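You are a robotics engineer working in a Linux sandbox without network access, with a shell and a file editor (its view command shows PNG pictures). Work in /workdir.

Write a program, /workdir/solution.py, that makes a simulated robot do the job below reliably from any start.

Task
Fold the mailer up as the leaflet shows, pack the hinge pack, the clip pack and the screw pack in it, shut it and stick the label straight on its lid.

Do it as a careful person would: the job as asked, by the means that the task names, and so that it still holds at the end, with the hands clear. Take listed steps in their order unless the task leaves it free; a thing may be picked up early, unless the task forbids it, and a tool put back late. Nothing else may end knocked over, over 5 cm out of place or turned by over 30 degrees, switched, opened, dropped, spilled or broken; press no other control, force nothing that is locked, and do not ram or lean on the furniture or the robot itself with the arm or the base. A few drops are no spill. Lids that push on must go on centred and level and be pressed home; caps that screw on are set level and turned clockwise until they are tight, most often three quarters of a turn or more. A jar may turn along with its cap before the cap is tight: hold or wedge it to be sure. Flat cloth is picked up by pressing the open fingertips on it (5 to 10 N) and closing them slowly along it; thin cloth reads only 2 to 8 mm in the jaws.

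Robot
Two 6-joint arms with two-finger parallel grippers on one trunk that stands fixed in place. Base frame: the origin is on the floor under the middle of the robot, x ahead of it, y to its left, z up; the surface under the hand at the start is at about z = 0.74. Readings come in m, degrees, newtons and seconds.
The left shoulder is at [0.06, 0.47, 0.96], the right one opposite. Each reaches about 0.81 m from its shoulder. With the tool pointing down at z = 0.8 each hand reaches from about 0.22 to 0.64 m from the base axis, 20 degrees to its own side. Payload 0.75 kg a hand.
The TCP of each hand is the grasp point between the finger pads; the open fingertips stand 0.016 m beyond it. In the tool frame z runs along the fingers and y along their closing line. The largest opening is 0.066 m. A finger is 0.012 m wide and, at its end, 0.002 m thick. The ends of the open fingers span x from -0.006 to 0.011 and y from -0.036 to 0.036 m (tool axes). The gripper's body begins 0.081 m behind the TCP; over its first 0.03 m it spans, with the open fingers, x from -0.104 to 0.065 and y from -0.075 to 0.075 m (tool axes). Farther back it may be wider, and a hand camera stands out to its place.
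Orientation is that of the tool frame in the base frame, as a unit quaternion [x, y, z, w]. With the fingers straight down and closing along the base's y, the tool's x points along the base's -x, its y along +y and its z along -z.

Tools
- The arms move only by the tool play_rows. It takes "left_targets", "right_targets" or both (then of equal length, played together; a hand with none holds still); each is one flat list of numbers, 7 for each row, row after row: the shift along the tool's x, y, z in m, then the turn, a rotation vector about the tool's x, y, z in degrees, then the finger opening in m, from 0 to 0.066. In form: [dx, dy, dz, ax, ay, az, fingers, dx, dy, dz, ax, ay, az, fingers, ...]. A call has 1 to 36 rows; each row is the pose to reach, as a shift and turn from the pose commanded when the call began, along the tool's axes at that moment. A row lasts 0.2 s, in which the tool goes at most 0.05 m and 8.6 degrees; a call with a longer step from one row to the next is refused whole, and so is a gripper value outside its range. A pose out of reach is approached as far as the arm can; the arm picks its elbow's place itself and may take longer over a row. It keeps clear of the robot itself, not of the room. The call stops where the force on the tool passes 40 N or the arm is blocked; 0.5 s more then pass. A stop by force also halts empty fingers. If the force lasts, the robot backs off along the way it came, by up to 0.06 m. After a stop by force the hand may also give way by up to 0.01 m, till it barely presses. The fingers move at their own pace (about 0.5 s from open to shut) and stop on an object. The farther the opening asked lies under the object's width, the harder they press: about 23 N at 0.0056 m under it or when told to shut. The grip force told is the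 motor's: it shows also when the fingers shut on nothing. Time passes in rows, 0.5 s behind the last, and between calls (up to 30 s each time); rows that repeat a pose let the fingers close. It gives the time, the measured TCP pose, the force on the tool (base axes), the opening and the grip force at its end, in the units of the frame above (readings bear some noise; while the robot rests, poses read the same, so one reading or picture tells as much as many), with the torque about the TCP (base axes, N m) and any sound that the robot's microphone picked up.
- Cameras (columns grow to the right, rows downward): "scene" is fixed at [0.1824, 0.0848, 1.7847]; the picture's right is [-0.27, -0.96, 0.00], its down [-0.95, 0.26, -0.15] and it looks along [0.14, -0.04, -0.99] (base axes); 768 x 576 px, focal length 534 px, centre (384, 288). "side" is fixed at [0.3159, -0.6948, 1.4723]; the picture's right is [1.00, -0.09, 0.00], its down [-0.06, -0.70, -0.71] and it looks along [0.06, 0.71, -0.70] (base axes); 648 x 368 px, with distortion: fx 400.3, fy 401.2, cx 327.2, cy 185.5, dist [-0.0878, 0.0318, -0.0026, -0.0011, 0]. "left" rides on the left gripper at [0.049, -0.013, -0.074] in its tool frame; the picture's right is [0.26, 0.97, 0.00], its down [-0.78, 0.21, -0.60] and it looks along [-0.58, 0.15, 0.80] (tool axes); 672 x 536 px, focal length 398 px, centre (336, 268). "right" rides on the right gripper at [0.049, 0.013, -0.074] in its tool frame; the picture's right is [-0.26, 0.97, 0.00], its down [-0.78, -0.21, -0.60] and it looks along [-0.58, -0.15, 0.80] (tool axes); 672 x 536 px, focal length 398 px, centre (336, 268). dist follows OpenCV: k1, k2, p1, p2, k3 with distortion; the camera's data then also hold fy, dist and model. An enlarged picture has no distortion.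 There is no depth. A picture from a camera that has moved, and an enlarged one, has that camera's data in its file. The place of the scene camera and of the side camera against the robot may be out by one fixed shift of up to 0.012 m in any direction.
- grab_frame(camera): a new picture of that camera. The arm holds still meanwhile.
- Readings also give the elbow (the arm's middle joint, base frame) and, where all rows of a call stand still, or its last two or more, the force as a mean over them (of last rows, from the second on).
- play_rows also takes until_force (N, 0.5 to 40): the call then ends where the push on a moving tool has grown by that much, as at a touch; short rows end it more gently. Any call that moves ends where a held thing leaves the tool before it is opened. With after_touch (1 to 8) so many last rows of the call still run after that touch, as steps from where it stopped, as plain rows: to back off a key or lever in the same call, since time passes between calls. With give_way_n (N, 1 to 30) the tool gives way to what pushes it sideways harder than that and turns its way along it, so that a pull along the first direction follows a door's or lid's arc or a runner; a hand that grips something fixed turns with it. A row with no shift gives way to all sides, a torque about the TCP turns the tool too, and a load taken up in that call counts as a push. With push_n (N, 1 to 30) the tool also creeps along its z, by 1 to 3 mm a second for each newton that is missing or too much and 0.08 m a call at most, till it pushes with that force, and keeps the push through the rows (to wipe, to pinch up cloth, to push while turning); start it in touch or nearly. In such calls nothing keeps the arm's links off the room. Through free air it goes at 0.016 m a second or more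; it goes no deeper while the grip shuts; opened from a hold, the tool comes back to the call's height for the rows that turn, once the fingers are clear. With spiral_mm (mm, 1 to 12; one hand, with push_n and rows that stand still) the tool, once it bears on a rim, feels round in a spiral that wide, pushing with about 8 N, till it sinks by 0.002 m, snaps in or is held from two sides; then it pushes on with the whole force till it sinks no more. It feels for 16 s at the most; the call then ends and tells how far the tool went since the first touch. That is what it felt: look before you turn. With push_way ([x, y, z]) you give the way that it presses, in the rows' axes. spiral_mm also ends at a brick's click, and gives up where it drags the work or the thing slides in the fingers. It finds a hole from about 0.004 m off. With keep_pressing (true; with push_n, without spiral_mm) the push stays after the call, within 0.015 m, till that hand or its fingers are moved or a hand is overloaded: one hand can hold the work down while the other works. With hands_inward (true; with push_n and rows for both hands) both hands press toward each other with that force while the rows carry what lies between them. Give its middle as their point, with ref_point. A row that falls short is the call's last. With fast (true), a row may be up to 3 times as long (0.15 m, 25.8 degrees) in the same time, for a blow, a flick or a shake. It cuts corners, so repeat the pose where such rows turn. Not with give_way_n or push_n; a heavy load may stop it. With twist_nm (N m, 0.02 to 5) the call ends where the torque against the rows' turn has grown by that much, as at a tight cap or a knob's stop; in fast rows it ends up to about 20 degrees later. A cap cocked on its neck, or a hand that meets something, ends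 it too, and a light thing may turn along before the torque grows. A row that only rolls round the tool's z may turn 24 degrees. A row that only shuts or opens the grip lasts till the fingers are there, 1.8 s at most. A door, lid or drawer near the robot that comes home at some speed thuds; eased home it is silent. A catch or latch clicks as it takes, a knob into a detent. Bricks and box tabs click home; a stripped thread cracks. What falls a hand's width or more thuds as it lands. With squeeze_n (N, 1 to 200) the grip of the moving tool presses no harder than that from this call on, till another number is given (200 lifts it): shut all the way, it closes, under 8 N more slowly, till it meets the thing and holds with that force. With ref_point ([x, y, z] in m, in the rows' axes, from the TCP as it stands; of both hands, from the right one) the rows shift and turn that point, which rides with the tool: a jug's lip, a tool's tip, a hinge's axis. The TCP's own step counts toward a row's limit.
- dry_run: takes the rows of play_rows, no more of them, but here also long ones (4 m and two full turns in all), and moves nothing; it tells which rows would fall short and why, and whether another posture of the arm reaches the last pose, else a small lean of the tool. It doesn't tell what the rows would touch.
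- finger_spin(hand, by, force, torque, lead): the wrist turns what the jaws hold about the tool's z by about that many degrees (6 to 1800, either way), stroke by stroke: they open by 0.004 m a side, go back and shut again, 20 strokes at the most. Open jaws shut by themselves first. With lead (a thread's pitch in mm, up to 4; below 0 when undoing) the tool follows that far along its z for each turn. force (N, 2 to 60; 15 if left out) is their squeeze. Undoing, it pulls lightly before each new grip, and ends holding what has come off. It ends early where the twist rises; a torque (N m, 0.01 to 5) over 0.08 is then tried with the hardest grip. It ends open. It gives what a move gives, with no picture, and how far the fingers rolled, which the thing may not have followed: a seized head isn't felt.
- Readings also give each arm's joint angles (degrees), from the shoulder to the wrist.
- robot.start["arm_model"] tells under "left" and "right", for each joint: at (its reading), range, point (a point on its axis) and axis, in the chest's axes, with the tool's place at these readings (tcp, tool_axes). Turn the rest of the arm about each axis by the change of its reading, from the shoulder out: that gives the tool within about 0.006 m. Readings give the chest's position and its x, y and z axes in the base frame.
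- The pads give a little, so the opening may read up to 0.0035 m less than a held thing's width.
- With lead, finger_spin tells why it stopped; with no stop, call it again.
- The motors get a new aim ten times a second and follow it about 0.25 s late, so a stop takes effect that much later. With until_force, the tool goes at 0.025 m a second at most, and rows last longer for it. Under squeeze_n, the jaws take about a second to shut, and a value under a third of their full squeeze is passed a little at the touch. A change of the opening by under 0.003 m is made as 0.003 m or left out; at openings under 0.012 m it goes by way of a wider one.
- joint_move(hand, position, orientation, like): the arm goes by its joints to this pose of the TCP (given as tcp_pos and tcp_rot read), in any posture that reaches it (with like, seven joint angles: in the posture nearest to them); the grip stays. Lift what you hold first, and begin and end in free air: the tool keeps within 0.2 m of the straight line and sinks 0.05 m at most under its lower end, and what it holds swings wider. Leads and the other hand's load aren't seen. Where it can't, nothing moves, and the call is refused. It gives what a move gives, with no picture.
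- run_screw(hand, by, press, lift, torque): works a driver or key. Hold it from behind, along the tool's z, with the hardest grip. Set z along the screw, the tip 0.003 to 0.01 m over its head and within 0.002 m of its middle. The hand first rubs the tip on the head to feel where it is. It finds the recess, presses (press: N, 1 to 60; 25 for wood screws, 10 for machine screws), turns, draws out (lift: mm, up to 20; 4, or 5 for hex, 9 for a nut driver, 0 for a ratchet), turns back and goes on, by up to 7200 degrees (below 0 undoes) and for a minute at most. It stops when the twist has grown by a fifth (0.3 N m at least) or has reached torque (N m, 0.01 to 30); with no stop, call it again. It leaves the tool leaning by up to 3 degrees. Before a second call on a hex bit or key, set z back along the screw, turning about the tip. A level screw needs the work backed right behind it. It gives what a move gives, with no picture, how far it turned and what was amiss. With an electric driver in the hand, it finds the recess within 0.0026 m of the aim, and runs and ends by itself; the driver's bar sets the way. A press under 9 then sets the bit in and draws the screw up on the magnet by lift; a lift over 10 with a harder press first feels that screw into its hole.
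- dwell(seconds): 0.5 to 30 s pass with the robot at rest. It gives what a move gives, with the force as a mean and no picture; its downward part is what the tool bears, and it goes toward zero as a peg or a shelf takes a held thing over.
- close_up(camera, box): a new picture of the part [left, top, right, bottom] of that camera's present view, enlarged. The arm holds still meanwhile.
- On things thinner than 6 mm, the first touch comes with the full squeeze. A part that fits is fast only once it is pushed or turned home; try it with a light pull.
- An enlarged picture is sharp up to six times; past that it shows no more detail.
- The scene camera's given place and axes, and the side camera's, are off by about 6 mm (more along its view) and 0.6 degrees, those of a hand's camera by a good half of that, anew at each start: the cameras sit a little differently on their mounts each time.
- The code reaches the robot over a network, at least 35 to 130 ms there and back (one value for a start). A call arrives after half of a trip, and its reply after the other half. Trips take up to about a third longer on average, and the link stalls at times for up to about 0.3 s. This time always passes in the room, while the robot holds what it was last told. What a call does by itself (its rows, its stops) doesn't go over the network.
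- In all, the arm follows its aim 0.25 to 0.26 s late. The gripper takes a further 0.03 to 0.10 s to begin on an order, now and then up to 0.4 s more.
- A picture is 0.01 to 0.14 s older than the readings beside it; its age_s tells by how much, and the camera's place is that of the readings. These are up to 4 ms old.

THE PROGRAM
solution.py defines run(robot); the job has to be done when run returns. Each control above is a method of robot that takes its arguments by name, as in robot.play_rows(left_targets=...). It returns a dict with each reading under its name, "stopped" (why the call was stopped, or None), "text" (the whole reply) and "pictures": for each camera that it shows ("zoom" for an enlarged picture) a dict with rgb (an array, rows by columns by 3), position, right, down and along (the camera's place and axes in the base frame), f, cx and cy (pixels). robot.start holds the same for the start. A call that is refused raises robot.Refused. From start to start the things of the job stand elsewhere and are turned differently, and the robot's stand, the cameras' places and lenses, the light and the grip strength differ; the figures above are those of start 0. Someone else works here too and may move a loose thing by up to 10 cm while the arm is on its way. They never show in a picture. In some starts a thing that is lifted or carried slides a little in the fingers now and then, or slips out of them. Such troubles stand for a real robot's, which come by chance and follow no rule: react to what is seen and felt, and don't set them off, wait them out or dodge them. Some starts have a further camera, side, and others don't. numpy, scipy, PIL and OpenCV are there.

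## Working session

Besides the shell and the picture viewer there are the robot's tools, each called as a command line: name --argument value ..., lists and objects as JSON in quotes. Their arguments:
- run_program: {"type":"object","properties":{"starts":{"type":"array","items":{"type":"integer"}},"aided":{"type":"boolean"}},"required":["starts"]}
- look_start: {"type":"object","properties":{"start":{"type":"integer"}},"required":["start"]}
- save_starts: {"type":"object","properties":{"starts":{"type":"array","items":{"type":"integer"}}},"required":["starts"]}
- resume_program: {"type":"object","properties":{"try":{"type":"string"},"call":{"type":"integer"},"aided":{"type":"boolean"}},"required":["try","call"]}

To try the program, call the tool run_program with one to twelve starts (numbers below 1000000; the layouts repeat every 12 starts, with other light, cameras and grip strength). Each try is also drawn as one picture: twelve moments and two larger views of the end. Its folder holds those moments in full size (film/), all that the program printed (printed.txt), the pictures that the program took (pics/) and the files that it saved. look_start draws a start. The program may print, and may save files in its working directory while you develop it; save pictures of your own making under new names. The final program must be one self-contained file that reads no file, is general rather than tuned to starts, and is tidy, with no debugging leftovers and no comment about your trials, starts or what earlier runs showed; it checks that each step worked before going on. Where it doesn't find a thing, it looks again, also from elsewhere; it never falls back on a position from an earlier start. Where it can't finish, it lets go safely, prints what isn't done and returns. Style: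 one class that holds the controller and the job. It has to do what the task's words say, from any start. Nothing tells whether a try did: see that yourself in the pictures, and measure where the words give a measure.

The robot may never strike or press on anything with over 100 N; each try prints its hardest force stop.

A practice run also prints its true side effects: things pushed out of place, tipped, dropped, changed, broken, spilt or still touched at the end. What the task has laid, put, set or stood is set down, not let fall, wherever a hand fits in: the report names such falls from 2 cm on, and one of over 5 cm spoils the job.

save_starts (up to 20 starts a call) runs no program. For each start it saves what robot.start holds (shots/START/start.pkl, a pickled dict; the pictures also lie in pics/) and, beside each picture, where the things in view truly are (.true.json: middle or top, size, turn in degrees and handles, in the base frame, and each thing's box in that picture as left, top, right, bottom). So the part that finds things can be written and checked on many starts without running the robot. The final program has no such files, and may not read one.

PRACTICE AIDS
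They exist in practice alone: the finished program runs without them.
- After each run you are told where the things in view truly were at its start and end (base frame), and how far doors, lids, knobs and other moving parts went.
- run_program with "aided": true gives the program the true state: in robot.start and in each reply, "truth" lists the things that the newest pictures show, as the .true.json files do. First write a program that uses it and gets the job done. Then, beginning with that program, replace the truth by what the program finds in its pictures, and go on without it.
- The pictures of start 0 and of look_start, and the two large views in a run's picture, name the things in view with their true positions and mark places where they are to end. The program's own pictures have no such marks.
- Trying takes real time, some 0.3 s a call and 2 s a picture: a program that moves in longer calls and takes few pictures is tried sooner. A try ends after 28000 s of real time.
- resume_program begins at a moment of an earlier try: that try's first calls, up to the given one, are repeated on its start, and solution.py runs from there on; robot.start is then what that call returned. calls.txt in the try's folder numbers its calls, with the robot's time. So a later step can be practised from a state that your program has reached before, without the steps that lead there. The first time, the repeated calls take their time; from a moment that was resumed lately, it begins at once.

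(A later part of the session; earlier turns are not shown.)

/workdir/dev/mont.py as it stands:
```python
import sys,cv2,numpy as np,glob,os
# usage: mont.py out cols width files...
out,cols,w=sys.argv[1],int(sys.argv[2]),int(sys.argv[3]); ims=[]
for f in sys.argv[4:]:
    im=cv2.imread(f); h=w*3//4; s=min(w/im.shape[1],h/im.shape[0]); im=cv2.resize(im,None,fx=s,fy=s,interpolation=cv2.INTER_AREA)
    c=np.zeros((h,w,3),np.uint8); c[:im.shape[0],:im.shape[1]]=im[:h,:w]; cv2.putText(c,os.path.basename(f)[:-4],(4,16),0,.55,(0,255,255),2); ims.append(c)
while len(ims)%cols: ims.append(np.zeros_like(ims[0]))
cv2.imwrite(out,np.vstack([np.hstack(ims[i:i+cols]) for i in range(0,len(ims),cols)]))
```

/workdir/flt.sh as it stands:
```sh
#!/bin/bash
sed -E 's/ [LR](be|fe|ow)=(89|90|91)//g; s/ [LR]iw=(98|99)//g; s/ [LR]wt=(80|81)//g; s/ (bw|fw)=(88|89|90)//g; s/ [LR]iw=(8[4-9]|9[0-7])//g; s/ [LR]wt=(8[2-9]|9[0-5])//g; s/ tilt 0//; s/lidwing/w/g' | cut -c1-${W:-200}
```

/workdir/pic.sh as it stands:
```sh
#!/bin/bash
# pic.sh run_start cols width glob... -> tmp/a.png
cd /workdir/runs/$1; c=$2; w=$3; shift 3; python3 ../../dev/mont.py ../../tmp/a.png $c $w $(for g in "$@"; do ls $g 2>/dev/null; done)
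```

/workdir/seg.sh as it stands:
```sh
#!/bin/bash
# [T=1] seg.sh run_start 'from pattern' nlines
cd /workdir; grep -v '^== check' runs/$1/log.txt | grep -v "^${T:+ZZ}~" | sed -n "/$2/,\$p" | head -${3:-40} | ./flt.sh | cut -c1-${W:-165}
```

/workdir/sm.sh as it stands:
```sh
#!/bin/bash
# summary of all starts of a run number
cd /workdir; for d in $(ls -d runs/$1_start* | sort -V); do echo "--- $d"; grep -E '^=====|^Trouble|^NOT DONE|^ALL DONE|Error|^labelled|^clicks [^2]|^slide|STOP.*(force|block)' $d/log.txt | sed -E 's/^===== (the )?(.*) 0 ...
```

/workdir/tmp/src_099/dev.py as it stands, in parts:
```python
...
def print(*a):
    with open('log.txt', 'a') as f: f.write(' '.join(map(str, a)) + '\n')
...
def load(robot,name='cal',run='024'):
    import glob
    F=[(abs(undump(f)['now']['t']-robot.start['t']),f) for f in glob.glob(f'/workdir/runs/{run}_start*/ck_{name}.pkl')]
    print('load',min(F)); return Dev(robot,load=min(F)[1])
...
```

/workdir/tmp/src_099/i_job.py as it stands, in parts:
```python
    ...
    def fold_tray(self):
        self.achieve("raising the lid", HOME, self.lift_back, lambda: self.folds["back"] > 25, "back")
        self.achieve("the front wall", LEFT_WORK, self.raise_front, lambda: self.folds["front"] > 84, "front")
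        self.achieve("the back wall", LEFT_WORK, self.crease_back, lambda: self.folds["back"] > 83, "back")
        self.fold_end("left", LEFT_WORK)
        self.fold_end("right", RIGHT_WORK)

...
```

```bash
cd /workdir && for s in 25 30; do T=1 W=150 ./seg.sh 099_start$s '===== shutting the lid 0' 22; done; for s in 24 27 29 31 33; do echo -- $s;  T=1 W=150 ./seg.sh 099_start$s '===== shutting the lid 0' 9 | grep -E 'F=.*-16' | head -3; done
```

```text
===== shutting the lid 0 578 1045.0
~ 580 t=1049.4 r p=[ 94.8 -31.6  69.1] e=[-0.2 -1.6  0.1] F=[0. 0. 0.] op=28
~ 581 t=1050.2 r p=[ 93.7 -29.1  70.4] e=[-1.3  0.9  1.4] F=[0. 0. 0.] op=28
~ 582 t=1050.9 r p=[ 95.8 -30.4  67.2] e=[ 0.8 -0.4 -1.8] F=[0. 0. 0.] op=28
~ 583 t=1051.7 r p=[ 94.9 -28.6  70.3] e=[-0.1  1.4  1.3] F=[0. 0. 0.] op=28
~ 584 t=1052.4 r p=[ 95.  -28.9  70. ] e=[-0.   1.1  1. ] F=[0. 0. 0.] op=28
~ 585 t=1054.2 r p=[108.  -45.4  27.7] e=[ 13.  -15.4 -33.3] F=[ -1.3   0.  -16. ] op=28
Trouble with shutting the lid: a hand finds nothing to press on
~ 586 t=1057.6 r p=[152.9 -29.8  97.7] e=[-1.5  0.2  0.3] F=[0. 0. 0.] op=38
     fit 0.974 [383.4  38.2] -91.4 front=90 back=93 lid=-6
     fit 0.745 [380.1  37.6] -91.3 front=90 back=90 lid=-2
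     fit 0.974 [383.4  38.2] -91.4 front=90 back=91
===== shutting the lid 1 593 1065.9
~ 595 t=1069.6 r p=[ 96.8 -29.9  69.4] e=[1.8 0.1 0.4] F=[0. 0. 0.] op=28
~ 596 t=1070.4 r p=[ 95.2 -30.   69.3] e=[0.2 0.  0.3] F=[0. 0. 0.] op=28
~ 597 t=1072.2 r p=[104.3 -45.1  30.2] e=[  9.3 -15.1 -30.8] F=[ -1.3   0.  -16. ] op=28
Trouble with shutting the lid: a hand finds nothing to press on
~ 598 t=1075.5 r p=[151.5 -28.7  96.8] e=[-2.9  1.3 -0.7] F=[0. 0. 0.] op=38
     fit 0.957 [383.6  44.3] -92.5 front=90 back=94 lid=-6
     fit 0.762 [380.   43.8] -92.5 front=90 back=90 lid=-2
     fit 0.96 [383.6  44.2] -92.5 front=90 back=91
===== shutting the lid 2 605 1084.1
===== shutting the lid 0 616 1131.5
~ 618 t=1136.2 r p=[ 95.8 -29.7  68.2] e=[ 0.8  0.3 -0.8] F=[0. 0. 0.] op=28
~ 619 t=1137.1 r p=[ 94.1 -29.5  68.5] e=[-0.9  0.5 -0.5] F=[0. 0. 0.] op=28
~ 620 t=1138.0 r p=[ 95.  -31.2  68.7] e=[-0.  -1.2 -0.3] F=[0. 0. 0.] op=28
~ 621 t=1138.8 r p=[ 95.3 -30.3  68.9] e=[ 0.3 -0.3 -0.1] F=[0. 0. 0.] op=28
~ 622 t=1140.7 r p=[109.2 -41.5  30.2] e=[ 14.2 -11.5 -30.8] F=[ -1.3   0.  -16. ] op=28
Trouble with shutting the lid: a hand finds nothing to press on
~ 623 t=1144.1 r p=[153.4 -29.5  98.5] e=[-1.   0.5  1. ] F=[0. 0. 0.] op=38
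     fit 0.956 [381.9  39.2] -91.6 front=90 back=90 lid=-2
     fit 0.894 [381.6  39.1] -91.9 front=90 back=89 lid=-2
     fit 0.975 [381.9  39.2] -91.6 front=90 back=89
===== shutting the lid 1 630 1152.5
~ 632 t=1156.7 r p=[ 95.7 -29.8  68.1] e=[ 0.7  0.2 -0.9] F=[0. 0. 0.] op=28
~ 633 t=1157.5 r p=[ 94.8 -29.8  68.2] e=[-0.2  0.2 -0.8] F=[0. 0. 0.] op=28
~ 634 t=1158.3 r p=[ 94.7 -31.6  69.2] e=[-0.3 -1.6  0.2] F=[0. 0. 0.] op=28
~ 635 t=1159.1 r p=[ 94.6 -30.3  70.5] e=[-0.4 -0.3  1.5] F=[0. 0. 0.] op=28
~ 636 t=1159.9 r p=[ 94.6 -30.2  68.9] e=[-0.4 -0.2 -0.1] F=[0. 0. 0.] op=28
~ 637 t=1162.0 r p=[105.8 -45.1  30. ] e=[ 10.8 -15.1 -31. ] F=[ -1.3   0.  -16. ] op=28
Trouble with shutting the lid: a hand finds nothing to press on
~ 638 t=1165.4 r p=[153.3 -29.8  97.8] e=[-1.1  0.2  0.4] F=[0. 0. 0.] op=38
     fit 0.988 [381.9  44.3] -92.6 front=90 back=90 lid=-2
     fit 0.891 [381.2  44.2] -92.9 front=90 back=89 lid=-2
-- 24
~ 641 t=1138.4 r p=[ 92.9 -31.3  63.1] e=[-2.1 -1.3  2.1] F=[ -1.3   0.  -16. ] op=28
~ 643 t=1141.8 l p=[ 11.3  29.6 147.5] e=[ 4.2 -3.  -1.1] F=[0. 0. 0.] op=66 | r p=[ 92.4 -31.3  63.1] e=[-2.6 -1.3  2.1] F=[ -1.3   0.  -16. ] op=28
~ 644 t=1143.4 l p=[  6.2  -0.7 146.6] e=[-0.8  0.6 -0.2] F=[ 0.  -1.3 -0.4] op=66 | r p=[ 92.  -30.8  63.1] e=[-3.  -0.8  2.1] F=[ -1.3   1.  -16. ] 
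-- 27
~ 594 t=1088.9 r p=[ 95.3 -30.6  61.8] e=[ 0.3 -0.6  0.8] F=[ -1.3   0.  -16. ] op=28
~ 596 t=1092.3 l p=[  9.2  29.6 149.6] e=[ 2.2 -3.   1. ] F=[0. 0. 0.] op=66 | r p=[ 95.2 -30.6  61.9] e=[ 0.2 -0.6  0.9] F=[ -1.3   0.  -16. ] op=28
~ 597 t=1093.9 l p=[  7.3  -2.3 146.1] e=[ 0.3 -1.  -0.7] F=[ 0.  -1.3 -0.4] op=66 | r p=[ 95.3 -30.6  61.9] e=[ 0.3 -0.6  0.9] F=[ -1.3   1.  -16. ] 
-- 29
~ 643 t=1120.9 r p=[ 96.1 -30.1  58.2] e=[ 1.1 -0.1 -2.8] F=[ -1.3   0.  -16. ] op=28
~ 644 t=1121.6 r p=[ 96.  -30.2  58.1] e=[ 1.  -0.2 -0.1] F=[ -1.3   0.  -16. ] op=28
~ 646 t=1125.1 l p=[  6.7  31.6 150.3] e=[-0.3 -1.   1.7] F=[0. 0. 0.] op=66 | r p=[ 95.8 -30.1  58. ] e=[ 0.8 -0.1 -0.2] F=[ -1.3   0.  -16. ] op=28
-- 31
~ 561 t=1042.7 r p=[ 95.7 -32.2  62.1] e=[ 0.7 -2.2  1.1] F=[ -1.3   0.  -16. ] op=28
~ 563 t=1046.1 l p=[  8.7  30.3 147.4] e=[ 1.7 -2.3 -1.1] F=[0. 0. 0.] op=66 | r p=[ 95.6 -32.2  62.2] e=[ 0.6 -2.2  1.2] F=[ -1.3   0.  -16. ] op=28
~ 564 t=1047.7 l p=[  8.   -1.7 145.5] e=[ 1.  -0.4 -1.3] F=[ 0.  -1.3 -0.4] op=66 | r p=[ 95.5 -31.9  62.3] e=[ 0.5 -1.9  1.3] F=[ -1.3   1.  -16. ] 
-- 33
~ 618 t=1104.1 r p=[ 91.6 -37.2  62.6] e=[-3.4 -7.2  1.6] F=[ -1.3   0.  -16. ] op=28
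~ 620 t=1107.5 l p=[  9.4  32.3 150.7] e=[ 2.4 -0.4  2.2] F=[0. 0. 0.] op=66 | r p=[ 91.5 -37.2  62.5] e=[-3.5 -7.2  1.5] F=[ -1.3   0.  -16. ] op=28
~ 621 t=1109.1 l p=[  9.   -2.  146.1] e=[ 1.9 -0.7 -0.6] F=[ 0.  -1.3 -0.4] op=66 | r p=[ 91.4 -36.3  62.8] e=[-3.6 -6.3  1.8] F=[ -1.3   1.  -16. ] 
```

```bash
cd /workdir && T=1 W=130 ./seg.sh 099_start27 '===== shutting the lid 0' 60 | sed -E 's/ \| r p=.*//' | grep -v ' r p='
```

```text
===== shutting the lid 0 590 1081.9
~ 596 t=1092.3 l p=[  9.2  29.6 149.6] e=[ 2.2 -3.   1. ] F=[0. 0. 0.] op=66
~ 597 t=1093.9 l p=[  7.3  -2.3 146.1] e=[ 0.3 -1.  -0.7] F=[ 0.  -1.3 -0.4] op=66
~ 598 t=1095.5 l p=[  6.8 -34.6 131.3] e=[-0.3  1.2  1.8] F=[ 0.  -1.  -1.2] op=66
~ 599 t=1096.9 l p=[  8.  -56.2 106.4] e=[ 0.7 -0.   1.3] F=[ 0.  -0.7 -2. ] op=66
~ 600 t=1098.3 l p=[  8.9 -67.4  78.9] e=[ 0.9 -0.7  2.4] F=[ 0.  -0.3 -2.5] op=66
~ 602 t=1109.7 l p=[  8.3 -28.6 116.1] e=[ 1.9 -2.2  5.3] F=[ 0.  -0.2 -0.3] op=66
~ 603 t=1110.7 l p=[  8.6 -30.9 107.7] e=[ 1.6 -3.8  0.7] F=[ 0.  -0.2 -0.4] op=66
~ 604 t=1111.9 l p=[  9.2 -30.8 105.3] e=[ 1.6 -5.   0.7] F=[ 0.  -0.2 -0.4] op=62
~ 605 t=1113.9 l p=[ 10.5 -29.2 102.8] e=[ 2.3 -5.1  0.4] F=[ 0.  -0.2 -0.4] op=58
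~ 606 t=1115.0 l p=[ 11.4 -27.9 101.6] e=[ 2.7 -5.9  1.1] F=[ 0.  -0.2 -0.4] op=54
~ 607 t=1116.0 l p=[ 11.5 -26.   99.5] e=[ 2.4 -6.3  0.7] F=[ 0.  -0.2 -0.4] op=50
~ 608 t=1117.1 l p=[ 12.6 -22.3  98.5] e=[ 3.2 -5.   1.1] F=[ 0.  -0.2 -0.4] op=47
~ 609 t=1118.1 l p=[ 13.1 -20.3  97.3] e=[ 3.4 -5.7  0.8] F=[ 0.  -0.2 -0.4] op=42
~ 610 t=1119.7 l p=[ 12.8 -18.   97.2] e=[ 2.9 -6.2  1.4] F=[ 0.  -0.2 -0.4] op=37
~ 611 t=1121.1 l p=[ 12.4 -25.7  77.2] e=[ 1.6 -6.4 -1.9] F=[ 0.  -0.2 -1.6] op=37
~ 612 t=1123.3 l p=[ 11.3 -25.7  75.7] e=[ 0.5 -6.4 -3.4] F=[ 0.  -0.2 -1.6] op=37
~ 613 t=1124.5 l p=[ 11.3 -25.8  75.5] e=[ 0.5 -6.5 -3.6] F=[ 0.  -0.2 -1.6] op=37
~ 614 t=1125.9 l p=[ 11.3 -29.   64.1] e=[-0.2 -3.6 -2.9] F=[ 0.  -0.2 -2.3] op=43
~ 615 t=1128.8 l p=[  3.8 -39.7  57.4] e=[-5.1  3.   3.4] F=[  0.   0. -14.] op=58
~ 617 t=1140.0 l p=[  9.5 -43.4 104.6] e=[ 0.5 -0.7  0.5] F=[0. 0. 0.] op=58
     fit 0.853 [396.1  40.5] -83.7 front=90 back=86 lid=59
     fit 0.904 [400.6  41.1] -83.9 front=90 back=91 lid=53
     fit 0.981 [401.7  41.2] -83.7 front=90 back=92
===== shutting the lid 1 624 1148.7
~ 626 t=1156.5 l p=[-86.5 -30.2  68.5] e=[-0.5 -2.2 -0.5] F=[0. 0. 0.] op=0
~ 627 t=1157.3 l p=[-86.7 -27.9  69.1] e=[-0.7  0.1  0.1] F=[0. 0. 0.] op=0
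~ 628 t=1158.7 l p=[-85.8 -27.3  61.6] e=[0.2 0.7 0.6] F=[  0.   0. -12.] op=0
~ 629 t=1160.1 l p=[-88.5 -48.7  61.2] e=[ 1.3 -8.7  0.2] F=[ -0.8  -2.6 -12. ] op=0
~ 630 t=1161.1 l p=[-88.5 -48.7  61.2] e=[ 1.3 -8.6  0.2] F=[ -0.9  -1.5 -12. ] op=0
~ 631 t=1162.0 l p=[-88.4 -48.6  61.1] e=[ 1.3 -8.5  0.1] F=[ -1.1  -0.5 -12. ] op=0
~ 632 t=1163.0 l p=[-88.5 -48.4  61. ] e=[ 1.3 -8.3 -0. ] F=[ -1.2   0.6 -12. ] op=0
~ 633 t=1165.4 l p=[-87.4 -41.1  90.9] e=[ 2.4 -1.  -0.1] F=[0. 0. 0.] op=10
     fit 0.944 [375.1  40.3] -87.8 front=90 back=90
~ 644 t=1186.2 l p=[  9.3 -38.  135. ] e=[ 2.5 -3.6  0.9] F=[0. 0. 0.] op=66
~ 645 t=1187.6 l p=[  8.6 -28.3 116.3] e=[ 2.2 -2.   5.5] F=[ 0.  -0.2 -0.3] op=66
~ 646 t=1188.8 l p=[  8.8 -30.5 107.6] e=[ 1.8 -3.3  0.5] F=[ 0.  -0.2 -0.4] op=66
~ 647 t=1189.8 l p=[  9.9 -29.8 105.6] e=[ 2.2 -4.1  1.1] F=[ 0.  -0.2 -0.4] op=62
~ 648 t=1190.8 l p=[ 10.9 -29.4 103.1] e=[ 2.6 -5.6  1. ] F=[ 0.  -0.2 -0.4] op=58
~ 649 t=1191.8 l p=[ 11.4 -28.7 100.6] e=[ 2.6 -7.1  0.5] F=[ 0.  -0.2 -0.4] op=54
~ 650 t=1192.8 l p=[ 11.7 -27.1  98.6] e=[ 2.5 -8.1  0.2] F=[ 0.  -0.2 -0.4] op=50
~ 651 t=1194.0 l p=[ 12.3 -24.4  96.8] e=[ 2.8 -8.1 -0.2] F=[ 0.  -0.2 -0.4] op=45
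~ 652 t=1195.0 l p=[ 13.4 -22.7  95.7] e=[ 3.7 -9.3 -0.4] F=[ 0.  -0.2 -0.4] op=38
~ 653 t=1196.5 l p=[ 13.4 -20.1  95.7] e=[ 3.5 -9.7  0.1] F=[ 0.  -0.2 -0.4] op=35
~ 654 t=1197.9 l p=[ 13.1 -27.6  76.1] e=[ 2.3 -9.7 -3.1] F=[ 0.  -0.2 -1.6] op=35
~ 655 t=1200.1 l p=[ 12.3 -27.4  75.9] e=[ 1.6 -9.5 -3.4] F=[ 0.  -0.2 -1.6] op=34
~ 656 t=1201.3 l p=[ 12.3 -27.4  75.7] e=[ 1.6 -9.5 -3.6] F=[ 0.  -0.2 -1.6] op=34
~ 657 t=1202.7 l p=[ 11.5 -25.2  71.5] e=[ 0.1 -1.2  4.4] F=[ 0.  -0.2 -2.3] op=40
~ 658 t=1205.7 l p=[  2.7 -44.9  51.4] e=[-6.3 -2.2 -2.7] F=[  0.   0. -14.] op=58
~ 660 t=1216.9 l p=[  9.3 -44.2 104.2] e=[ 0.3 -1.6  0.2] F=[0. 0. 0.] op=58
     fit 0.947 [383.1  43.2] -89.2 front=90 back=91 lid=59
```

```bash
cd /workdir && W=130 ./seg.sh 099_start27 '===== shutting the lid 0' 30; ls runs/099_start27/s0*.png | tail -32 | tr '\n' ' '; for s in 24 29 31 33; do echo -- $s; T=1 W=130 ./seg.sh 099_start$s '===== shutting the lid 0' 42 | sed -E 's/ \| r p=.*//' | grep -v ' r p=' | grep -B8 -A3 'F=\[  0.   0. -14' | head -12; done
```

```text
===== shutting the lid 0 590 1081.9
     fit 0.853 [396.1  40.5] -83.7 front=90 back=86 lid=59
     fit 0.904 [400.6  41.1] -83.9 front=90 back=91 lid=53
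     fit 0.981 [401.7  41.2] -83.7 front=90 back=92
===== shutting the lid 1 624 1148.7
     fit 0.944 [375.1  40.3] -87.8 front=90 back=90
     fit 0.947 [383.1  43.2] -89.2 front=90 back=91 lid=59
     fit 0.964 [382.9  42.4] -89.5 front=90 back=91 lid=86
     fit 0.97 [383.3  42.8] -89.2 front=90 back=91
===== the label 0 667 1225.5
label [ 510.12 -352.37  814.78  -95.48    0.06   -0.53] 0.9891304347826086
label [ 507.97 -352.64  816.41  -95.5    -0.72   -0.2 ] 1.0
     fit 0.955 [383.6  43. ] -89.2 front=90 back=91
aim [396.02  22.13 831.82 -89.84  35.05   0.11] 1.0 [-1.49 -3.95 -0.  ] 0.6680575598980454
     fit 0.947 [383.4  43.3] -89.2 front=90 back=91
aim [393.11  22.15 832.87 -89.5   35.18   0.12] 1.0 [-1.43 -1.1  -0.  ] 0.3102412579171414
     fit 0.984 [384.6  42.5] -89.1 front=90 back=91
labelled (array([20.97,  1.6 , 56.64]), np.float64(-0.10723683210284207)) 1.0
===== pressing the label down 0 706 1278.9
     fit 0.969 [384.5  42.3] -89.1 front=90 back=91
     fit 0.92 [384.1  42.2] -89.4 front=90 back=91 lid=86
     fit 0.957 [384.4  42.7] -89.1 front=90 back=91
ALL DONE
runs/099_start27/s004_look.png runs/099_start27/s005_look.png runs/099_start27/s006_look.png runs/099_start27/s007_look.png runs/099_start27/s008_look.png runs/099_start27/s009_look.png runs/099_start27/s010_look.png runs/099_start27/s011_look.png runs/099_start27/s012_look.png runs/099_start27/s013_look.png runs/099_start27/s014_look.png runs/099_start27/s015_look.png runs/099_start27/s016_look.png runs/099_start27/s017_look.png runs/099_start27/s018_look.png runs/099_start27/s019_look.png runs/099_start27/s020_look.png runs/099_start27/s021_look.png runs/099_start27/s022_look.png runs/099_start27/s023_look.png runs/099_start27/s024_look.png runs/099_start27/s025_look.png runs/099_start27/s026_look.png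 runs/099_start27/s027_look.png runs/099_start27/s028_look.png runs/099_start27/s029_look.png runs/099_start27/s030_look.png runs/099_start27/s031_look.png runs/099_start27/s032_look.png runs/099_start27/s033_look.png runs/099_start27/s034_look.png runs/099_start27/s035_end_scene.png -- 24
~ 654 t=1166.2 l p=[ 11.5 -26.5  99.5] e=[ 2.4 -6.7  0.7] F=[ 0.  -0.2 -0.4] op=51
~ 655 t=1167.4 l p=[ 12.2 -24.9  98.2] e=[ 2.8 -7.6  0.7] F=[ 0.  -0.2 -0.4] op=46
~ 656 t=1168.6 l p=[ 13.8 -23.2  97.1] e=[ 4.1 -8.6  0.7] F=[ 0.  -0.2 -0.4] op=42
~ 657 t=1169.6 l p=[ 13.7 -20.9  97.4] e=[ 3.8 -9.2  1.6] F=[ 0.  -0.2 -0.4] op=37
~ 658 t=1171.1 l p=[ 13.8 -27.3  75.4] e=[ 3.  -8.  -3.6] F=[ 0.  -0.2 -1.6] op=38
~ 659 t=1173.3 l p=[ 13.7 -27.5  74.6] e=[ 2.9 -8.2 -4.5] F=[ 0.  -0.2 -1.6] op=38
~ 660 t=1174.6 l p=[ 13.6 -27.6  74.5] e=[ 2.8 -8.3 -4.6] F=[ 0.  -0.2 -1.6] op=38
~ 661 t=1176.0 l p=[ 12.  -25.7  70.6] e=[ 0.6 -0.2  3.6] F=[ 0.  -0.2 -2.3] op=42
~ 662 t=1178.8 l p=[  2.3 -43.5  51. ] e=[-6.7 -0.8 -3.1] F=[  0.   0. -14.] op=58
~ 664 t=1189.9 l p=[ 10.5 -42.7 103.3] e=[ 1.6 -0.1 -0.7] F=[0. 0. 0.] op=58
     fit 0.967 [382.6  41.4] -86.5 front=90 back=92 lid=13
     fit 0.896 [382.5  42.1] -86.6 front=90 back=91 lid=85
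-- 29
~ 657 t=1148.5 l p=[ 10.9 -25.   97.4] e=[ 1.8 -5.2 -1.4] F=[ 0.  -0.2 -0.4] op=51
~ 658 t=1149.5 l p=[ 12.4 -24.2  97. ] e=[ 3.  -7.  -0.4] F=[ 0.  -0.2 -0.4] op=46
~ 659 t=1150.7 l p=[ 12.3 -20.8  95.3] e=[ 2.6 -6.3 -1.1] F=[ 0.  -0.2 -0.4] op=42
~ 660 t=1151.8 l p=[ 12.3 -17.9  95.6] e=[ 2.5 -6.1 -0.2] F=[ 0.  -0.2 -0.4] op=36
~ 661 t=1153.2 l p=[ 12.6 -26.6  77.3] e=[ 1.8 -7.2 -1.8] F=[ 0.  -0.2 -1.6] op=36
~ 662 t=1155.4 l p=[ 11.3 -26.3  76.3] e=[ 0.5 -7.  -2.8] F=[ 0.  -0.2 -1.6] op=36
~ 663 t=1156.5 l p=[ 11.3 -26.4  76.1] e=[ 0.5 -7.1 -3. ] F=[ 0.  -0.2 -1.6] op=36
~ 664 t=1157.9 l p=[ 12.9 -26.4  71.5] e=[ 1.5 -1.   4.5] F=[ 0.  -0.2 -2.3] op=42
~ 665 t=1160.7 l p=[  3.5 -43.8  51.6] e=[-5.5 -1.1 -2.5] F=[  0.   0. -14.] op=59
~ 667 t=1171.9 l p=[  9.9 -45.8 103.1] e=[ 0.9 -3.1 -1. ] F=[0. 0. 0.] op=58
     fit 0.878 [389.3  42. ] -89.1 front=90 back=89 lid=129
     fit 0.902 [389.7  41.6] -89.2 front=90 back=91 lid=86
-- 31
~ 574 t=1070.5 l p=[ 11.2 -25.8  98.1] e=[ 2.1 -6.1 -0.7] F=[ 0.  -0.2 -0.4] op=51
~ 575 t=1071.5 l p=[ 13.  -24.5  97.2] e=[ 3.5 -7.3 -0.3] F=[ 0.  -0.2 -0.4] op=46
~ 576 t=1073.0 l p=[ 12.9 -22.7  96.4] e=[ 3.2 -8.1 -0.1] F=[ 0.  -0.2 -0.4] op=42
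~ 577 t=1074.4 l p=[ 13.7 -19.8  96.2] e=[ 3.8 -8.   0.4] F=[ 0.  -0.2 -0.4] op=37
~ 578 t=1075.8 l p=[ 13.7 -28.2  76.2] e=[ 2.9 -8.9 -2.8] F=[ 0.  -0.2 -1.6] op=37
~ 579 t=1078.0 l p=[ 12.7 -28.   75.7] e=[ 1.9 -8.7 -3.3] F=[ 0.  -0.2 -1.6] op=37
~ 580 t=1079.2 l p=[ 12.8 -28.1  75.5] e=[ 2.  -8.8 -3.5] F=[ 0.  -0.2 -1.6] op=37
~ 581 t=1080.6 l p=[ 12.4 -27.4  70.7] e=[ 0.9 -1.9  3.7] F=[ 0.  -0.2 -2.3] op=41
~ 582 t=1083.4 l p=[  2.2 -44.8  51. ] e=[-6.8 -2.1 -3.1] F=[  0.   0. -14.] op=58
~ 584 t=1094.8 l p=[ 10.2 -42.6 104.9] e=[1.2 0.  0.8] F=[0. 0. 0.] op=58
     fit 0.99 [385.6  35.2] -87.4 front=90 back=91 lid=14
     fit 0.984 [385.5  34.4] -87.5 front=90 back=91 lid=86
-- 33
~ 631 t=1131.5 l p=[ 12.1 -24.2  99.8] e=[ 3.  -4.5  1. ] F=[ 0.  -0.2 -0.4] op=49
~ 632 t=1133.0 l p=[ 12.7 -23.6  98.4] e=[ 3.2 -6.4  0.9] F=[ 0.  -0.2 -0.4] op=46
~ 633 t=1134.6 l p=[ 12.3 -21.3  95.7] e=[ 2.6 -6.7 -0.7] F=[ 0.  -0.2 -0.4] op=42
~ 634 t=1135.8 l p=[ 12.4 -18.2  95.9] e=[ 2.5 -6.4  0.1] F=[ 0.  -0.2 -0.4] op=36
~ 635 t=1137.2 l p=[ 13.5 -26.7  76.2] e=[ 2.7 -7.4 -2.9] F=[ 0.  -0.2 -1.6] op=36
~ 636 t=1139.6 l p=[ 12.4 -26.6  75.6] e=[ 1.6 -7.2 -3.5] F=[ 0.  -0.2 -1.6] op=36
~ 637 t=1140.7 l p=[ 12.4 -26.7  75.4] e=[ 1.6 -7.3 -3.7] F=[ 0.  -0.2 -1.6] op=36
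~ 638 t=1142.6 l p=[ 12.5 -26.5  71.5] e=[ 1.  -1.1  4.5] F=[ 0.  -0.2 -2.3] op=42
~ 639 t=1145.4 l p=[  0.2 -42.   50.9] e=[-8.8  0.6 -3.2] F=[  0.   0. -14.] op=58
~ 641 t=1156.5 l p=[  9.7 -42.9 102.4] e=[ 0.7 -0.2 -1.7] F=[0. 0. 0.] op=58
     fit 0.979 [389.5  39. ] -88.2 front=90 back=91 lid=70
     fit 0.904 [388.8  38.6] -88.3 front=90 back=91 lid=86
```

```bash
cd /workdir && ./pic.sh 099_start27 3 520 s022* s023* s024* s025* s026* s027*
```

```text
(no output)
```

View /workdir/tmp/a.png

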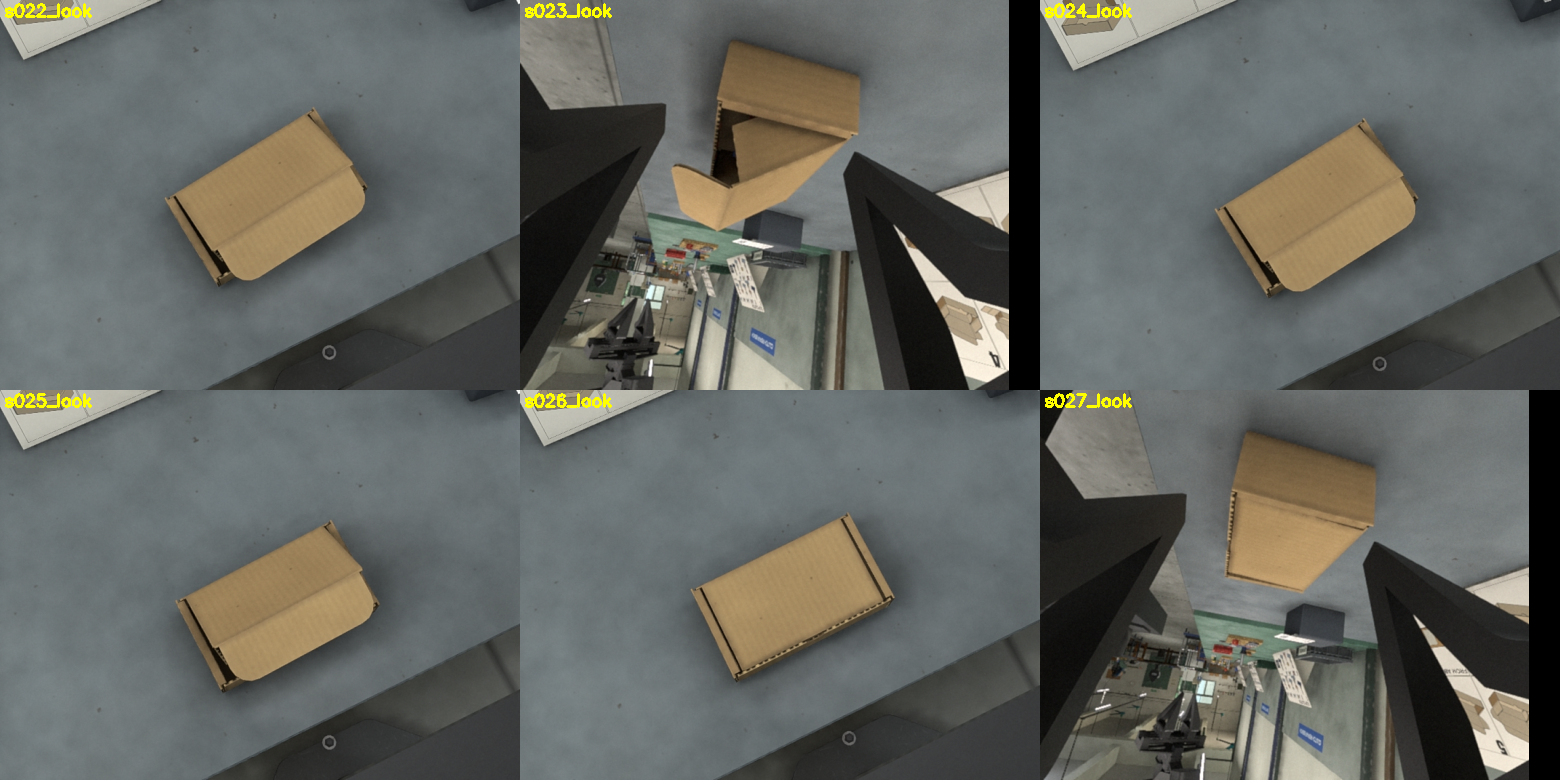

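```bash
cd /workdir && for s in 28 34; do echo -- $s; T=1 W=170 ./seg.sh 099_start$s 'locate' 16; cat runs/099_start$s/printed.txt | head -5; done; grep -h '^locate' runs/099_start*/log.txt | awk '{print $2,$5,$6,$7}' | head -0; python3 - <<'E'
import json,glob
for s in range(12):
    T=json.load(open(f'/workdir/shots/{s}/pics/000_scene.true.json'))
    T=T if isinstance(T,list) else T.get('things',T)
    print(s,[(t['name'][:6],[round(v*1000) for v in (t.get('centre') or t.get('top'))[:2]]) for t in T if 'pack' in t['name'] or t['name']=='mailer' or 'feeder' in t['name']])
E
```

```text
-- 28
locate hinge pack (array([327.8 , 293.24, 739.67]), np.float64(47.767243233228314), array([70, 42, 17])) 28.231127602930584
locate clip pack (array([466.33, 250.03, 739.67]), np.float64(147.9089491860926), array([70, 36, 17])) 18.056302505546732
slide clip pack [466.33 250.03 756.67] [460.   290.   756.67]
~ 186 t=235.0 l p=[-266.4  126.8   24.6] e=[-0.7  0.7 -0.4] F=[0. 0. 0.] op=0
~ 187 t=235.8 l p=[-265.   125.    24.4] e=[ 0.7 -1.2 -0.6] F=[0. 0. 0.] op=0
~ 188 t=236.6 l p=[-265.5  125.4   24.9] e=[ 0.2 -0.8 -0.1] F=[0. 0. 0.] op=0
~ 189 t=237.4 l p=[-266.3  125.1   24.1] e=[-0.6 -1.  -0.9] F=[0. 0. 0.] op=0
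~ 190 t=238.2 l p=[-266.1  126.2   23.6] e=[-0.4  0.  -1.4] F=[0. 0. 0.] op=0
~ 191 t=239.4 l p=[-267.5  124.4   11.9] e=[-1.8 -1.7 -5.1] F=[ 0.  0. -6.] op=0
~ 192 t=240.2 l p=[-267.5  124.3    6.6] e=[-1.8 -1.8 -5.3] F=[ 0.  0. -6.] op=0
~ 193 t=241.0 l p=[-267.4  124.6    2.8] e=[-1.8 -1.5 -3.8] F=[ 0.  0. -6.] op=0
NOT DONE finding the blank a hand finds nothing to press on
~ 194 t=244.0 l p=[-273.8  116.3   79.8] e=[-0.5  1.3 -0.3] F=[0. 0. 0.] op=10
-- 34
locate hinge pack (array([444.09, 249.46, 739.65]), np.float64(29.01893736784187), array([70, 42, 17])) 25.319012456821792
slide hinge pack [444.09 249.46 756.65] [440.   290.   756.65]
~ 189 t=246.6 l p=[-265.7  109.    25. ] e=[ 0.6  0.4 -0. ] F=[0. 0. 0.] op=0
~ 190 t=247.8 l p=[-268.8  103.2   10.7] e=[-2.4 -5.5 -6.3] F=[ 0.  0. -6.] op=0
~ 191 t=248.7 l p=[-268.9  102.8    5.1] e=[-2.6 -5.8 -5.6] F=[ 0.  0. -6.] op=0
~ 192 t=249.5 l p=[-269.3  102.6   -1.1] e=[-3.  -6.  -6.2] F=[ 0.  0. -6.] op=0
NOT DONE finding the blank a hand finds nothing to press on
~ 193 t=252.6 l p=[-273.9   97.8   77.7] e=[ 0.3  0.3 -0.9] F=[0. 0. 0.] op=10
0 [('mailer', [317, 55]), ('hinge ', [272, 342]), ('clip p', [572, 273]), ('screw ', [392, 307])]
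1 [('mailer', [378, -66]), ('hinge ', [285, 295]), ('clip p', [409, 444]), ('screw ', [445, 286])]
2 [('mailer', [362, 25]), ('hinge ', [578, 421]), ('clip p', [495, 289]), ('screw ', [389, 270])]
3 [('mailer', [374, 8]), ('hinge ', [638, 410]), ('clip p', [365, 407]), ('screw ', [530, 456])]
4 [('mailer', [445, 52]), ('hinge ', [326, 297]), ('clip p', [466, 257]), ('screw ', [520, 369])]
5 [('mailer', [425, -42]), ('hinge ', [348, 477]), ('clip p', [490, 266]), ('screw ', [505, 356])]
6 [('mailer', [508, 98]), ('hinge ', [343, 304]), ('clip p', [611, 440]), ('screw ', [447, 422])]
7 [('mailer', [354, -72]), ('hinge ', [525, 358]), ('clip p', [441, 270]), ('screw ', [287, 274])]
8 [('mailer', [362, 45]), ('hinge ', [403, 446]), ('clip p', [505, 281]), ('screw ', [555, 214])]
9 [('mailer', [315, -93]), ('hinge ', [574, 249]), ('clip p', [352, 274]), ('screw ', [239, 280])]
10 [('mailer', [409, -110]), ('hinge ', [450, 251]), ('clip p', [342, 339]), ('screw ', [627, 353])]
11 [('mailer', [342, 10]), ('hinge ', [405, 233]), ('clip p', [309, 279]), ('screw ', [574, 427])]
```

```bash
cd /workdir && ./sm.sh 099 | grep -E '^---|slide' | cut -c1-200; grep -c '' runs/099_start28/calls.txt; tail -14 runs/099_start28/calls.txt | cut -c1-120; ls runs/099_start28/pics | tail -8; ls runs/099_start28/film; grep -h '^seen' runs/099_start*/log.txt | sed -E 's/\(array.*\)\) //' | awk '{print}' | cut -c1-70
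```

```text
--- runs/099_start24
--- runs/099_start25
--- runs/099_start26
--- runs/099_start27
--- runs/099_start28
slide clip pack [466.33 250.03 756.67] [460.   290.   756.67] NOT DONE finding the blank a hand finds nothing to press on 
--- runs/099_start29
slide clip pack [486.09 264.2  756.52] [480.   290.   756.52] walls; left end; right end; hinge pack; clip pack; screw pack; tuck flap; left wing; right wing; shutting the lid; label; labelled (array(
--- runs/099_start30
--- runs/099_start31
--- runs/099_start32
slide screw pack [563.46 206.25 756.31] [320.   290.   756.31] walls; left end; right ears; right side wall; STOP 412 stopped in row 28 (right hand): the force on the tool passed its limit at 40 N (th
--- runs/099_start33
slide hinge pack [569.19 254.   756.74] [500.   290.   756.74] walls; left end; right end; hinge pack; clip pack; screw pack; tuck flap; left wing; right wing; shutting the lid; label; labelled (array
--- runs/099_start34
slide hinge pack [444.09 249.46 756.65] [440.   290.   756.65] NOT DONE finding the blank a hand finds nothing to press on 
--- runs/099_start35
195
182 230.2 s close_up
183 230.4 s grab_frame
184 230.6 s close_up
185 233.9 s play_rows
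186 235.0 s play_rows
187 235.8 s play_rows
188 236.6 s play_rows
189 237.4 s play_rows
190 238.2 s play_rows
191 239.4 s play_rows
192 240.2 s play_rows
193 241.0 s play_rows
194 244.0 s play_rows
195 244.1 s close_up
209_zoom.json
209_zoom.png
210_scene.json
210_scene.png
211_zoom.json
211_zoom.png
223_zoom.json
223_zoom.png
00_0s.png
01_23s.png
02_42s.png
03_62s.png
04_90s.png
05_103s.png
06_124s.png
07_144s.png
08_165s.png
09_206s.png
10_229s.png
11_244s.png
seen hinge pack 22.30260943438096 [-20.16  20.26   0.  ]
seen hinge pack 16.574626515209054 [ 0.24 -0.23  0.  ]
seen clip pack 20.06556058578462 [1.41 0.29 0.  ]
seen screw pack 15.389588543738514 [ 0.02 -0.1   0.  ]
seen hinge pack 14.46772824960668 [ 0.09 -0.6   0.  ]
seen clip pack 6.041295015838612 [-1.85  0.87  0.  ]
seen screw pack 10.136273135551606 [0.36 0.88 0.  ]
seen hinge pack 26.394111719856895 [0.87 3.35 0.  ]
seen clip pack 12.167277005599598 [ 0.01 -0.13  0.  ]
seen screw pack 16.213836519121728 [1.04 2.13 0.  ]
seen hinge pack 13.351388997890824 [0.26 2.95 0.  ]
seen clip pack 5.193319872528377 [1.01 0.82 0.  ]
seen screw pack 8.173193337227966 [1.14 1.54 0.  ]
seen hinge pack 8.395385509389978 [0.22 1.02 0.  ]
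seen clip pack 11.83626110108648 [1.73 3.63 0.  ]
seen screw pack 23.944667832628706 [56.38 31.68  0.  ]
seen screw pack 10.673299391837842 [-0.04  0.36  0.  ]
seen hinge pack 17.01013698369943 [-0.4  -0.36  0.  ]
seen clip pack 12.126778999803596 [-0.4  -0.65  0.  ]
seen screw pack 8.342045622408595 [-0.83 -1.07  0.  ]
seen hinge pack 16.878393657029406 [ 0.5  -0.41  0.  ]
seen clip pack 8.91198322275559 [-0.33 -0.18  0.  ]
seen screw pack 8.754156742027119 [-0.85 -0.46  0.  ]
```

```bash
cd /workdir && for s in 24 25 26 27 29 30 31 32 33; do echo -n "$s: "; grep -E '^     fit|^=====' runs/099_start$s/log.txt | sed -E 's/^===== (the )?(.*) ([0-9]) [0-9]+ [0-9.]+$/\2\3/; s/^ +fit ([0-9.]+) \[ *([0-9-]+)[.0-9]* +([0-9-]+)[.0-9]* *\] (-[0-9]+).*/(\2,\3,\4)/' | tr '\n' ' ' | sed -E 's/raising the lid/lid/; s/ wall//g; s/ pack//g; s/left /L/g; s/right /R/g' | cut -c1-560; echo; done
```

```text
24: lid0 (343,-8,-88) front0 (382,-18,-86) (384,-16,-87) back0 (386,-14,-85) (379,-14,-85) Lears0 (378,-16,-84) Lside0 (376,-13,-84) Lside1 (377,-9,-84) (379,-11,-85) (378,-14,-85) Linner0 (384,-14,-84) (378,-14,-85) Rears0 (379,39,-90) (378,39,-90) Rside0 (378,39,-90) Rinner0 (378,39,-90) hinge0 (378,39,-90) (378,39,-90) clip0 (378,39,-90) (378,39,-90) screw0 (378,39,-90) (378,39,-90) tuck flap0 (379,39,-90) (379,39,-90) Lwing0 (378,38,-90) Rwing0 (379,39,-90) shutting the lid0 (382,41,-86) (382,42,-86) (382,41,-86) label0 (383,41,-86) (383,41,-86) (383,41,

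25: lid0 (338,-11,-91) front0 (379,-15,-91) (383,-15,-91) back0 (382,-13,-91) Lears0 (381,-18,-90) Lside0 (383,-20,-90) Linner0 (386,-21,-90) Rears0 (378,37,-90) (380,36,-90) Rside0 (379,37,-90) Rinner0 (381,36,-90) hinge0 (381,36,-90) (381,36,-90) clip0 (381,36,-90) (381,36,-90) screw0 (381,36,-90) (381,36,-90) tuck flap0 (382,35,-91) (379,33,-90) Lwing0 (382,35,-91) Rwing0 (383,35,-90) shutting the lid0 (383,38,-91) (380,37,-91) (383,38,-91) shutting the lid1 (383,44,-92) (380,43,-92) (383,44,-92) shutting the lid2 (383,45,-92) (379,45,-92) (383,45,-92) sh

26: lid0 (338,-9,-90) front0 (380,-16,-89) (384,-14,-90) back0 (379,-13,-88) Lears0 (378,-15,-88) Lside0 (378,-16,-87) Linner0 (377,-16,-86) Rears0 (376,38,-87) (376,39,-87) Rside0 (377,38,-87) Rside1 (376,37,-88) Rside2 (376,36,-88) Rside3 (375,34,-89) 

27: lid0 (337,-13,-89) front0 (382,-18,-88) (386,-17,-88) back0 (382,-17,-87) Lears0 (382,-18,-87) Lside0 (384,-18,-87) Linner0 (383,-21,-86) Rears0 (377,40,-87) (378,39,-87) Rside0 (377,39,-87) Rinner0 (378,39,-87) hinge0 (378,39,-87) (378,39,-86) clip0 (378,39,-87) (378,39,-87) screw0 (378,39,-87) (378,39,-86) tuck flap0 (379,38,-87) (378,42,-87) Lwing0 (379,38,-87) Rwing0 (380,38,-87) shutting the lid0 (396,40,-83) (400,41,-83) (401,41,-83) shutting the lid1 (375,40,-87) (383,43,-89) (382,42,-89) (383,42,-89) label0 (383,43,-89) (383,43,-89) (384,42,-89) 

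29: lid0 (338,-14,-89) front0 (385,-17,-88) (387,-15,-88) back0 (380,-14,-87) (381,-14,-87) Lears0 (381,-15,-86) Lside0 (380,-18,-86) Linner0 (378,-19,-85) Rears0 (383,43,-88) (383,43,-88) Rside0 (382,44,-88) Rinner0 (378,43,-88) hinge0 (383,44,-88) (383,44,-88) clip0 (383,45,-88) (383,44,-88) screw0 (383,45,-88) (383,44,-88) tuck flap0 (384,42,-89) (385,42,-89) Lwing0 (385,41,-89) Rwing0 (385,41,-89) shutting the lid0 (389,42,-89) (389,41,-89) (389,42,-89) label0 (389,41,-88) (389,41,-88) (390,41,-89) pressing the label down0 (390,41,-89) (391,41,-89) (390,

30: lid0 (336,-13,-87) front0 (379,-18,-86) (381,-16,-87) back0 (377,-16,-85) Lears0 (377,-17,-85) Lside0 (377,-19,-85) Linner0 (378,-21,-85) Rears0 (380,41,-90) (379,42,-90) Rside0 (379,42,-90) Rinner0 (379,40,-90) hinge0 (379,39,-90) (379,39,-90) clip0 (379,39,-90) (379,39,-90) screw0 (379,39,-90) (379,39,-90) tuck flap0 (380,37,-91) (381,39,-91) Lwing0 (380,38,-91) Rwing0 (381,37,-91) shutting the lid0 (381,39,-91) (381,39,-91) (381,39,-91) shutting the lid1 (381,44,-92) (381,44,-92) (381,44,-92) shutting the lid2 (382,49,-93) (381,49,-93) (382,49,-93) sh

31: lid0 (339,-16,-90) front0 (383,-17,-89) (384,-16,-90) back0 (380,-15,-88) Lears0 (381,-18,-88) Lside0 (381,-20,-88) Linner0 (379,-21,-88) Rears0 (378,36,-89) (378,36,-88) Rside0 (378,35,-88) Rinner0 (378,36,-88) hinge0 (378,36,-88) (378,35,-88) clip0 (378,35,-88) (378,35,-88) screw0 (378,35,-88) (379,33,-88) tuck flap0 (379,33,-88) (379,33,-88) Lwing0 (379,33,-88) Rwing0 (379,32,-88) shutting the lid0 (385,35,-87) (385,34,-87) (385,34,-87) label0 (386,34,-87) (386,34,-87) (387,35,-87) pressing the label down0 (387,35,-87) (387,34,-87) (387,35,-87) 

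32: lid0 (343,-11,-91) front0 (382,-21,-89) (384,-20,-90) back0 (380,-18,-88) Lears0 (380,-20,-88) Lside0 (381,-23,-88) Linner0 (381,-22,-88) Rears0 (380,38,-89) (379,38,-89) Rside0 (379,37,-89) Rside1 (379,36,-89) Rside2 (378,34,-90) Rside3 (377,33,-91) 

33: lid0 (340,-8,-91) front0 (381,-16,-90) (383,-15,-91) back0 (378,-14,-89) Lears0 (378,-16,-90) Lside0 (382,-16,-90) Linner0 (380,-18,-89) Rears0 (378,40,-90) (377,40,-90) Rside0 (377,40,-90) Rinner0 (378,38,-90) hinge0 (378,38,-90) (378,38,-90) clip0 (378,38,-90) (378,38,-90) screw0 (378,38,-90) (379,38,-90) tuck flap0 (379,39,-90) (379,39,-90) Lwing0 (379,38,-90) Rwing0 (380,38,-90) shutting the lid0 (389,39,-88) (388,38,-88) (389,39,-88) label0 (389,38,-88) (389,38,-88) (389,38,-88) (391,40,-88) pressing the label down0 (391,40,-88) (390,40,-88) (391,40
```

save_starts --starts '[35,100,101,102,103,104,105,106,107,108,109,110,111,112,113,114,115,116,117,118]'

```text
shots/35: start.pkl, pics/000_scene.true.json, pics/000_right.true.json, pics/000_left.true.json, pics/000_side.true.json
shots/100: start.pkl, pics/000_scene.true.json, pics/000_right.true.json, pics/000_left.true.json, pics/000_side.true.json
shots/101: start.pkl, pics/000_scene.true.json, pics/000_right.true.json, pics/000_left.true.json, pics/000_side.true.json
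shots/102: start.pkl, pics/000_scene.true.json, pics/000_right.true.json, pics/000_left.true.json, pics/000_side.true.json
shots/103: start.pkl, pics/000_scene.true.json, pics/000_right.true.json, pics/000_left.true.json, pics/000_side.true.json
shots/104: start.pkl, pics/000_scene.true.json, pics/000_right.true.json, pics/000_left.true.json, pics/000_side.true.json
shots/105: start.pkl, pics/000_scene.true.json, pics/000_right.true.json, pics/000_left.true.json, pics/000_side.true.json
shots/106: start.pkl, pics/000_scene.true.json, pics/000_right.true.json, pics/000_left.true.json, pics/000_side.true.json
shots/107: start.pkl, pics/000_scene.true.json, pics/000_right.true.json, pics/000_left.true.json, pics/000_side.true.json
shots/108: start.pkl, pics/000_scene.true.json, pics/000_right.true.json, pics/000_left.true.json, pics/000_side.true.json
shots/109: start.pkl, pics/000_scene.true.json, pics/000_right.true.json, pics/000_left.true.json, pics/000_side.true.json
shots/110: start.pkl, pics/000_scene.true.json, pics/000_right.true.json, pics/000_left.true.json, pics/000_side.true.json
shots/111: start.pkl, pics/000_scene.true.json, pics/000_right.true.json, pics/000_left.true.json, pics/000_side.true.json
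shots/112: start.pkl, pics/000_scene.true.json, pics/000_right.true.json, pics/000_left.true.json, pics/000_side.true.json
shots/113: start.pkl, pics/000_scene.true.json, pics/000_right.true.json, pics/000_left.true.json, pics/000_side.true.json
shots/114: start.pkl, pics/000_scene.true.json, pics/000_right.true.json, pics/000_left.true.json, pics/000_side.true.json
shots/115: start.pkl, pics/000_scene.true.json, pics/000_right.true.json, pics/000_left.true.json, pics/000_side.true.json
shots/116: start.pkl, pics/000_scene.true.json, pics/000_right.true.json, pics/000_left.true.json, pics/000_side.true.json
shots/117: start.pkl, pics/000_scene.true.json, pics/000_right.true.json, pics/000_left.true.json, pics/000_side.true.json
shots/118: start.pkl, pics/000_scene.true.json, pics/000_right.true.json, pics/000_left.true.json, pics/000_side.true.json
```

save_starts --starts '[119,120,121,122,123,124,125,126,127,128,129,130,131,132,133,134,135,136,137,138]'

```text
shots/119: start.pkl, pics/000_scene.true.json, pics/000_right.true.json, pics/000_left.true.json, pics/000_side.true.json
shots/120: start.pkl, pics/000_scene.true.json, pics/000_right.true.json, pics/000_left.true.json, pics/000_side.true.json
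shots/121: start.pkl, pics/000_scene.true.json, pics/000_right.true.json, pics/000_left.true.json, pics/000_side.true.json
shots/122: start.pkl, pics/000_scene.true.json, pics/000_right.true.json, pics/000_left.true.json, pics/000_side.true.json
shots/123: start.pkl, pics/000_scene.true.json, pics/000_right.true.json, pics/000_left.true.json, pics/000_side.true.json
shots/124: start.pkl, pics/000_scene.true.json, pics/000_right.true.json, pics/000_left.true.json, pics/000_side.true.json
shots/125: start.pkl, pics/000_scene.true.json, pics/000_right.true.json, pics/000_left.true.json, pics/000_side.true.json
shots/126: start.pkl, pics/000_scene.true.json, pics/000_right.true.json, pics/000_left.true.json, pics/000_side.true.json
shots/127: start.pkl, pics/000_scene.true.json, pics/000_right.true.json, pics/000_left.true.json, pics/000_side.true.json
shots/128: start.pkl, pics/000_scene.true.json, pics/000_right.true.json, pics/000_left.true.json, pics/000_side.true.json
shots/129: start.pkl, pics/000_scene.true.json, pics/000_right.true.json, pics/000_left.true.json, pics/000_side.true.json
shots/130: start.pkl, pics/000_scene.true.json, pics/000_right.true.json, pics/000_left.true.json, pics/000_side.true.json
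shots/131: start.pkl, pics/000_scene.true.json, pics/000_right.true.json, pics/000_left.true.json, pics/000_side.true.json
shots/132: start.pkl, pics/000_scene.true.json, pics/000_right.true.json, pics/000_left.true.json, pics/000_side.true.json
shots/133: start.pkl, pics/000_scene.true.json, pics/000_right.true.json, pics/000_left.true.json, pics/000_side.true.json
shots/134: start.pkl, pics/000_scene.true.json, pics/000_right.true.json, pics/000_left.true.json, pics/000_side.true.json
shots/135: start.pkl, pics/000_scene.true.json, pics/000_right.true.json, pics/000_left.true.json, pics/000_side.true.json
shots/136: start.pkl, pics/000_scene.true.json, pics/000_right.true.json, pics/000_left.true.json, pics/000_side.true.json
shots/137: start.pkl, pics/000_scene.true.json, pics/000_right.true.json, pics/000_left.true.json, pics/000_side.true.json
shots/138: start.pkl, pics/000_scene.true.json, pics/000_right.true.json, pics/000_left.true.json, pics/000_side.true.json
```

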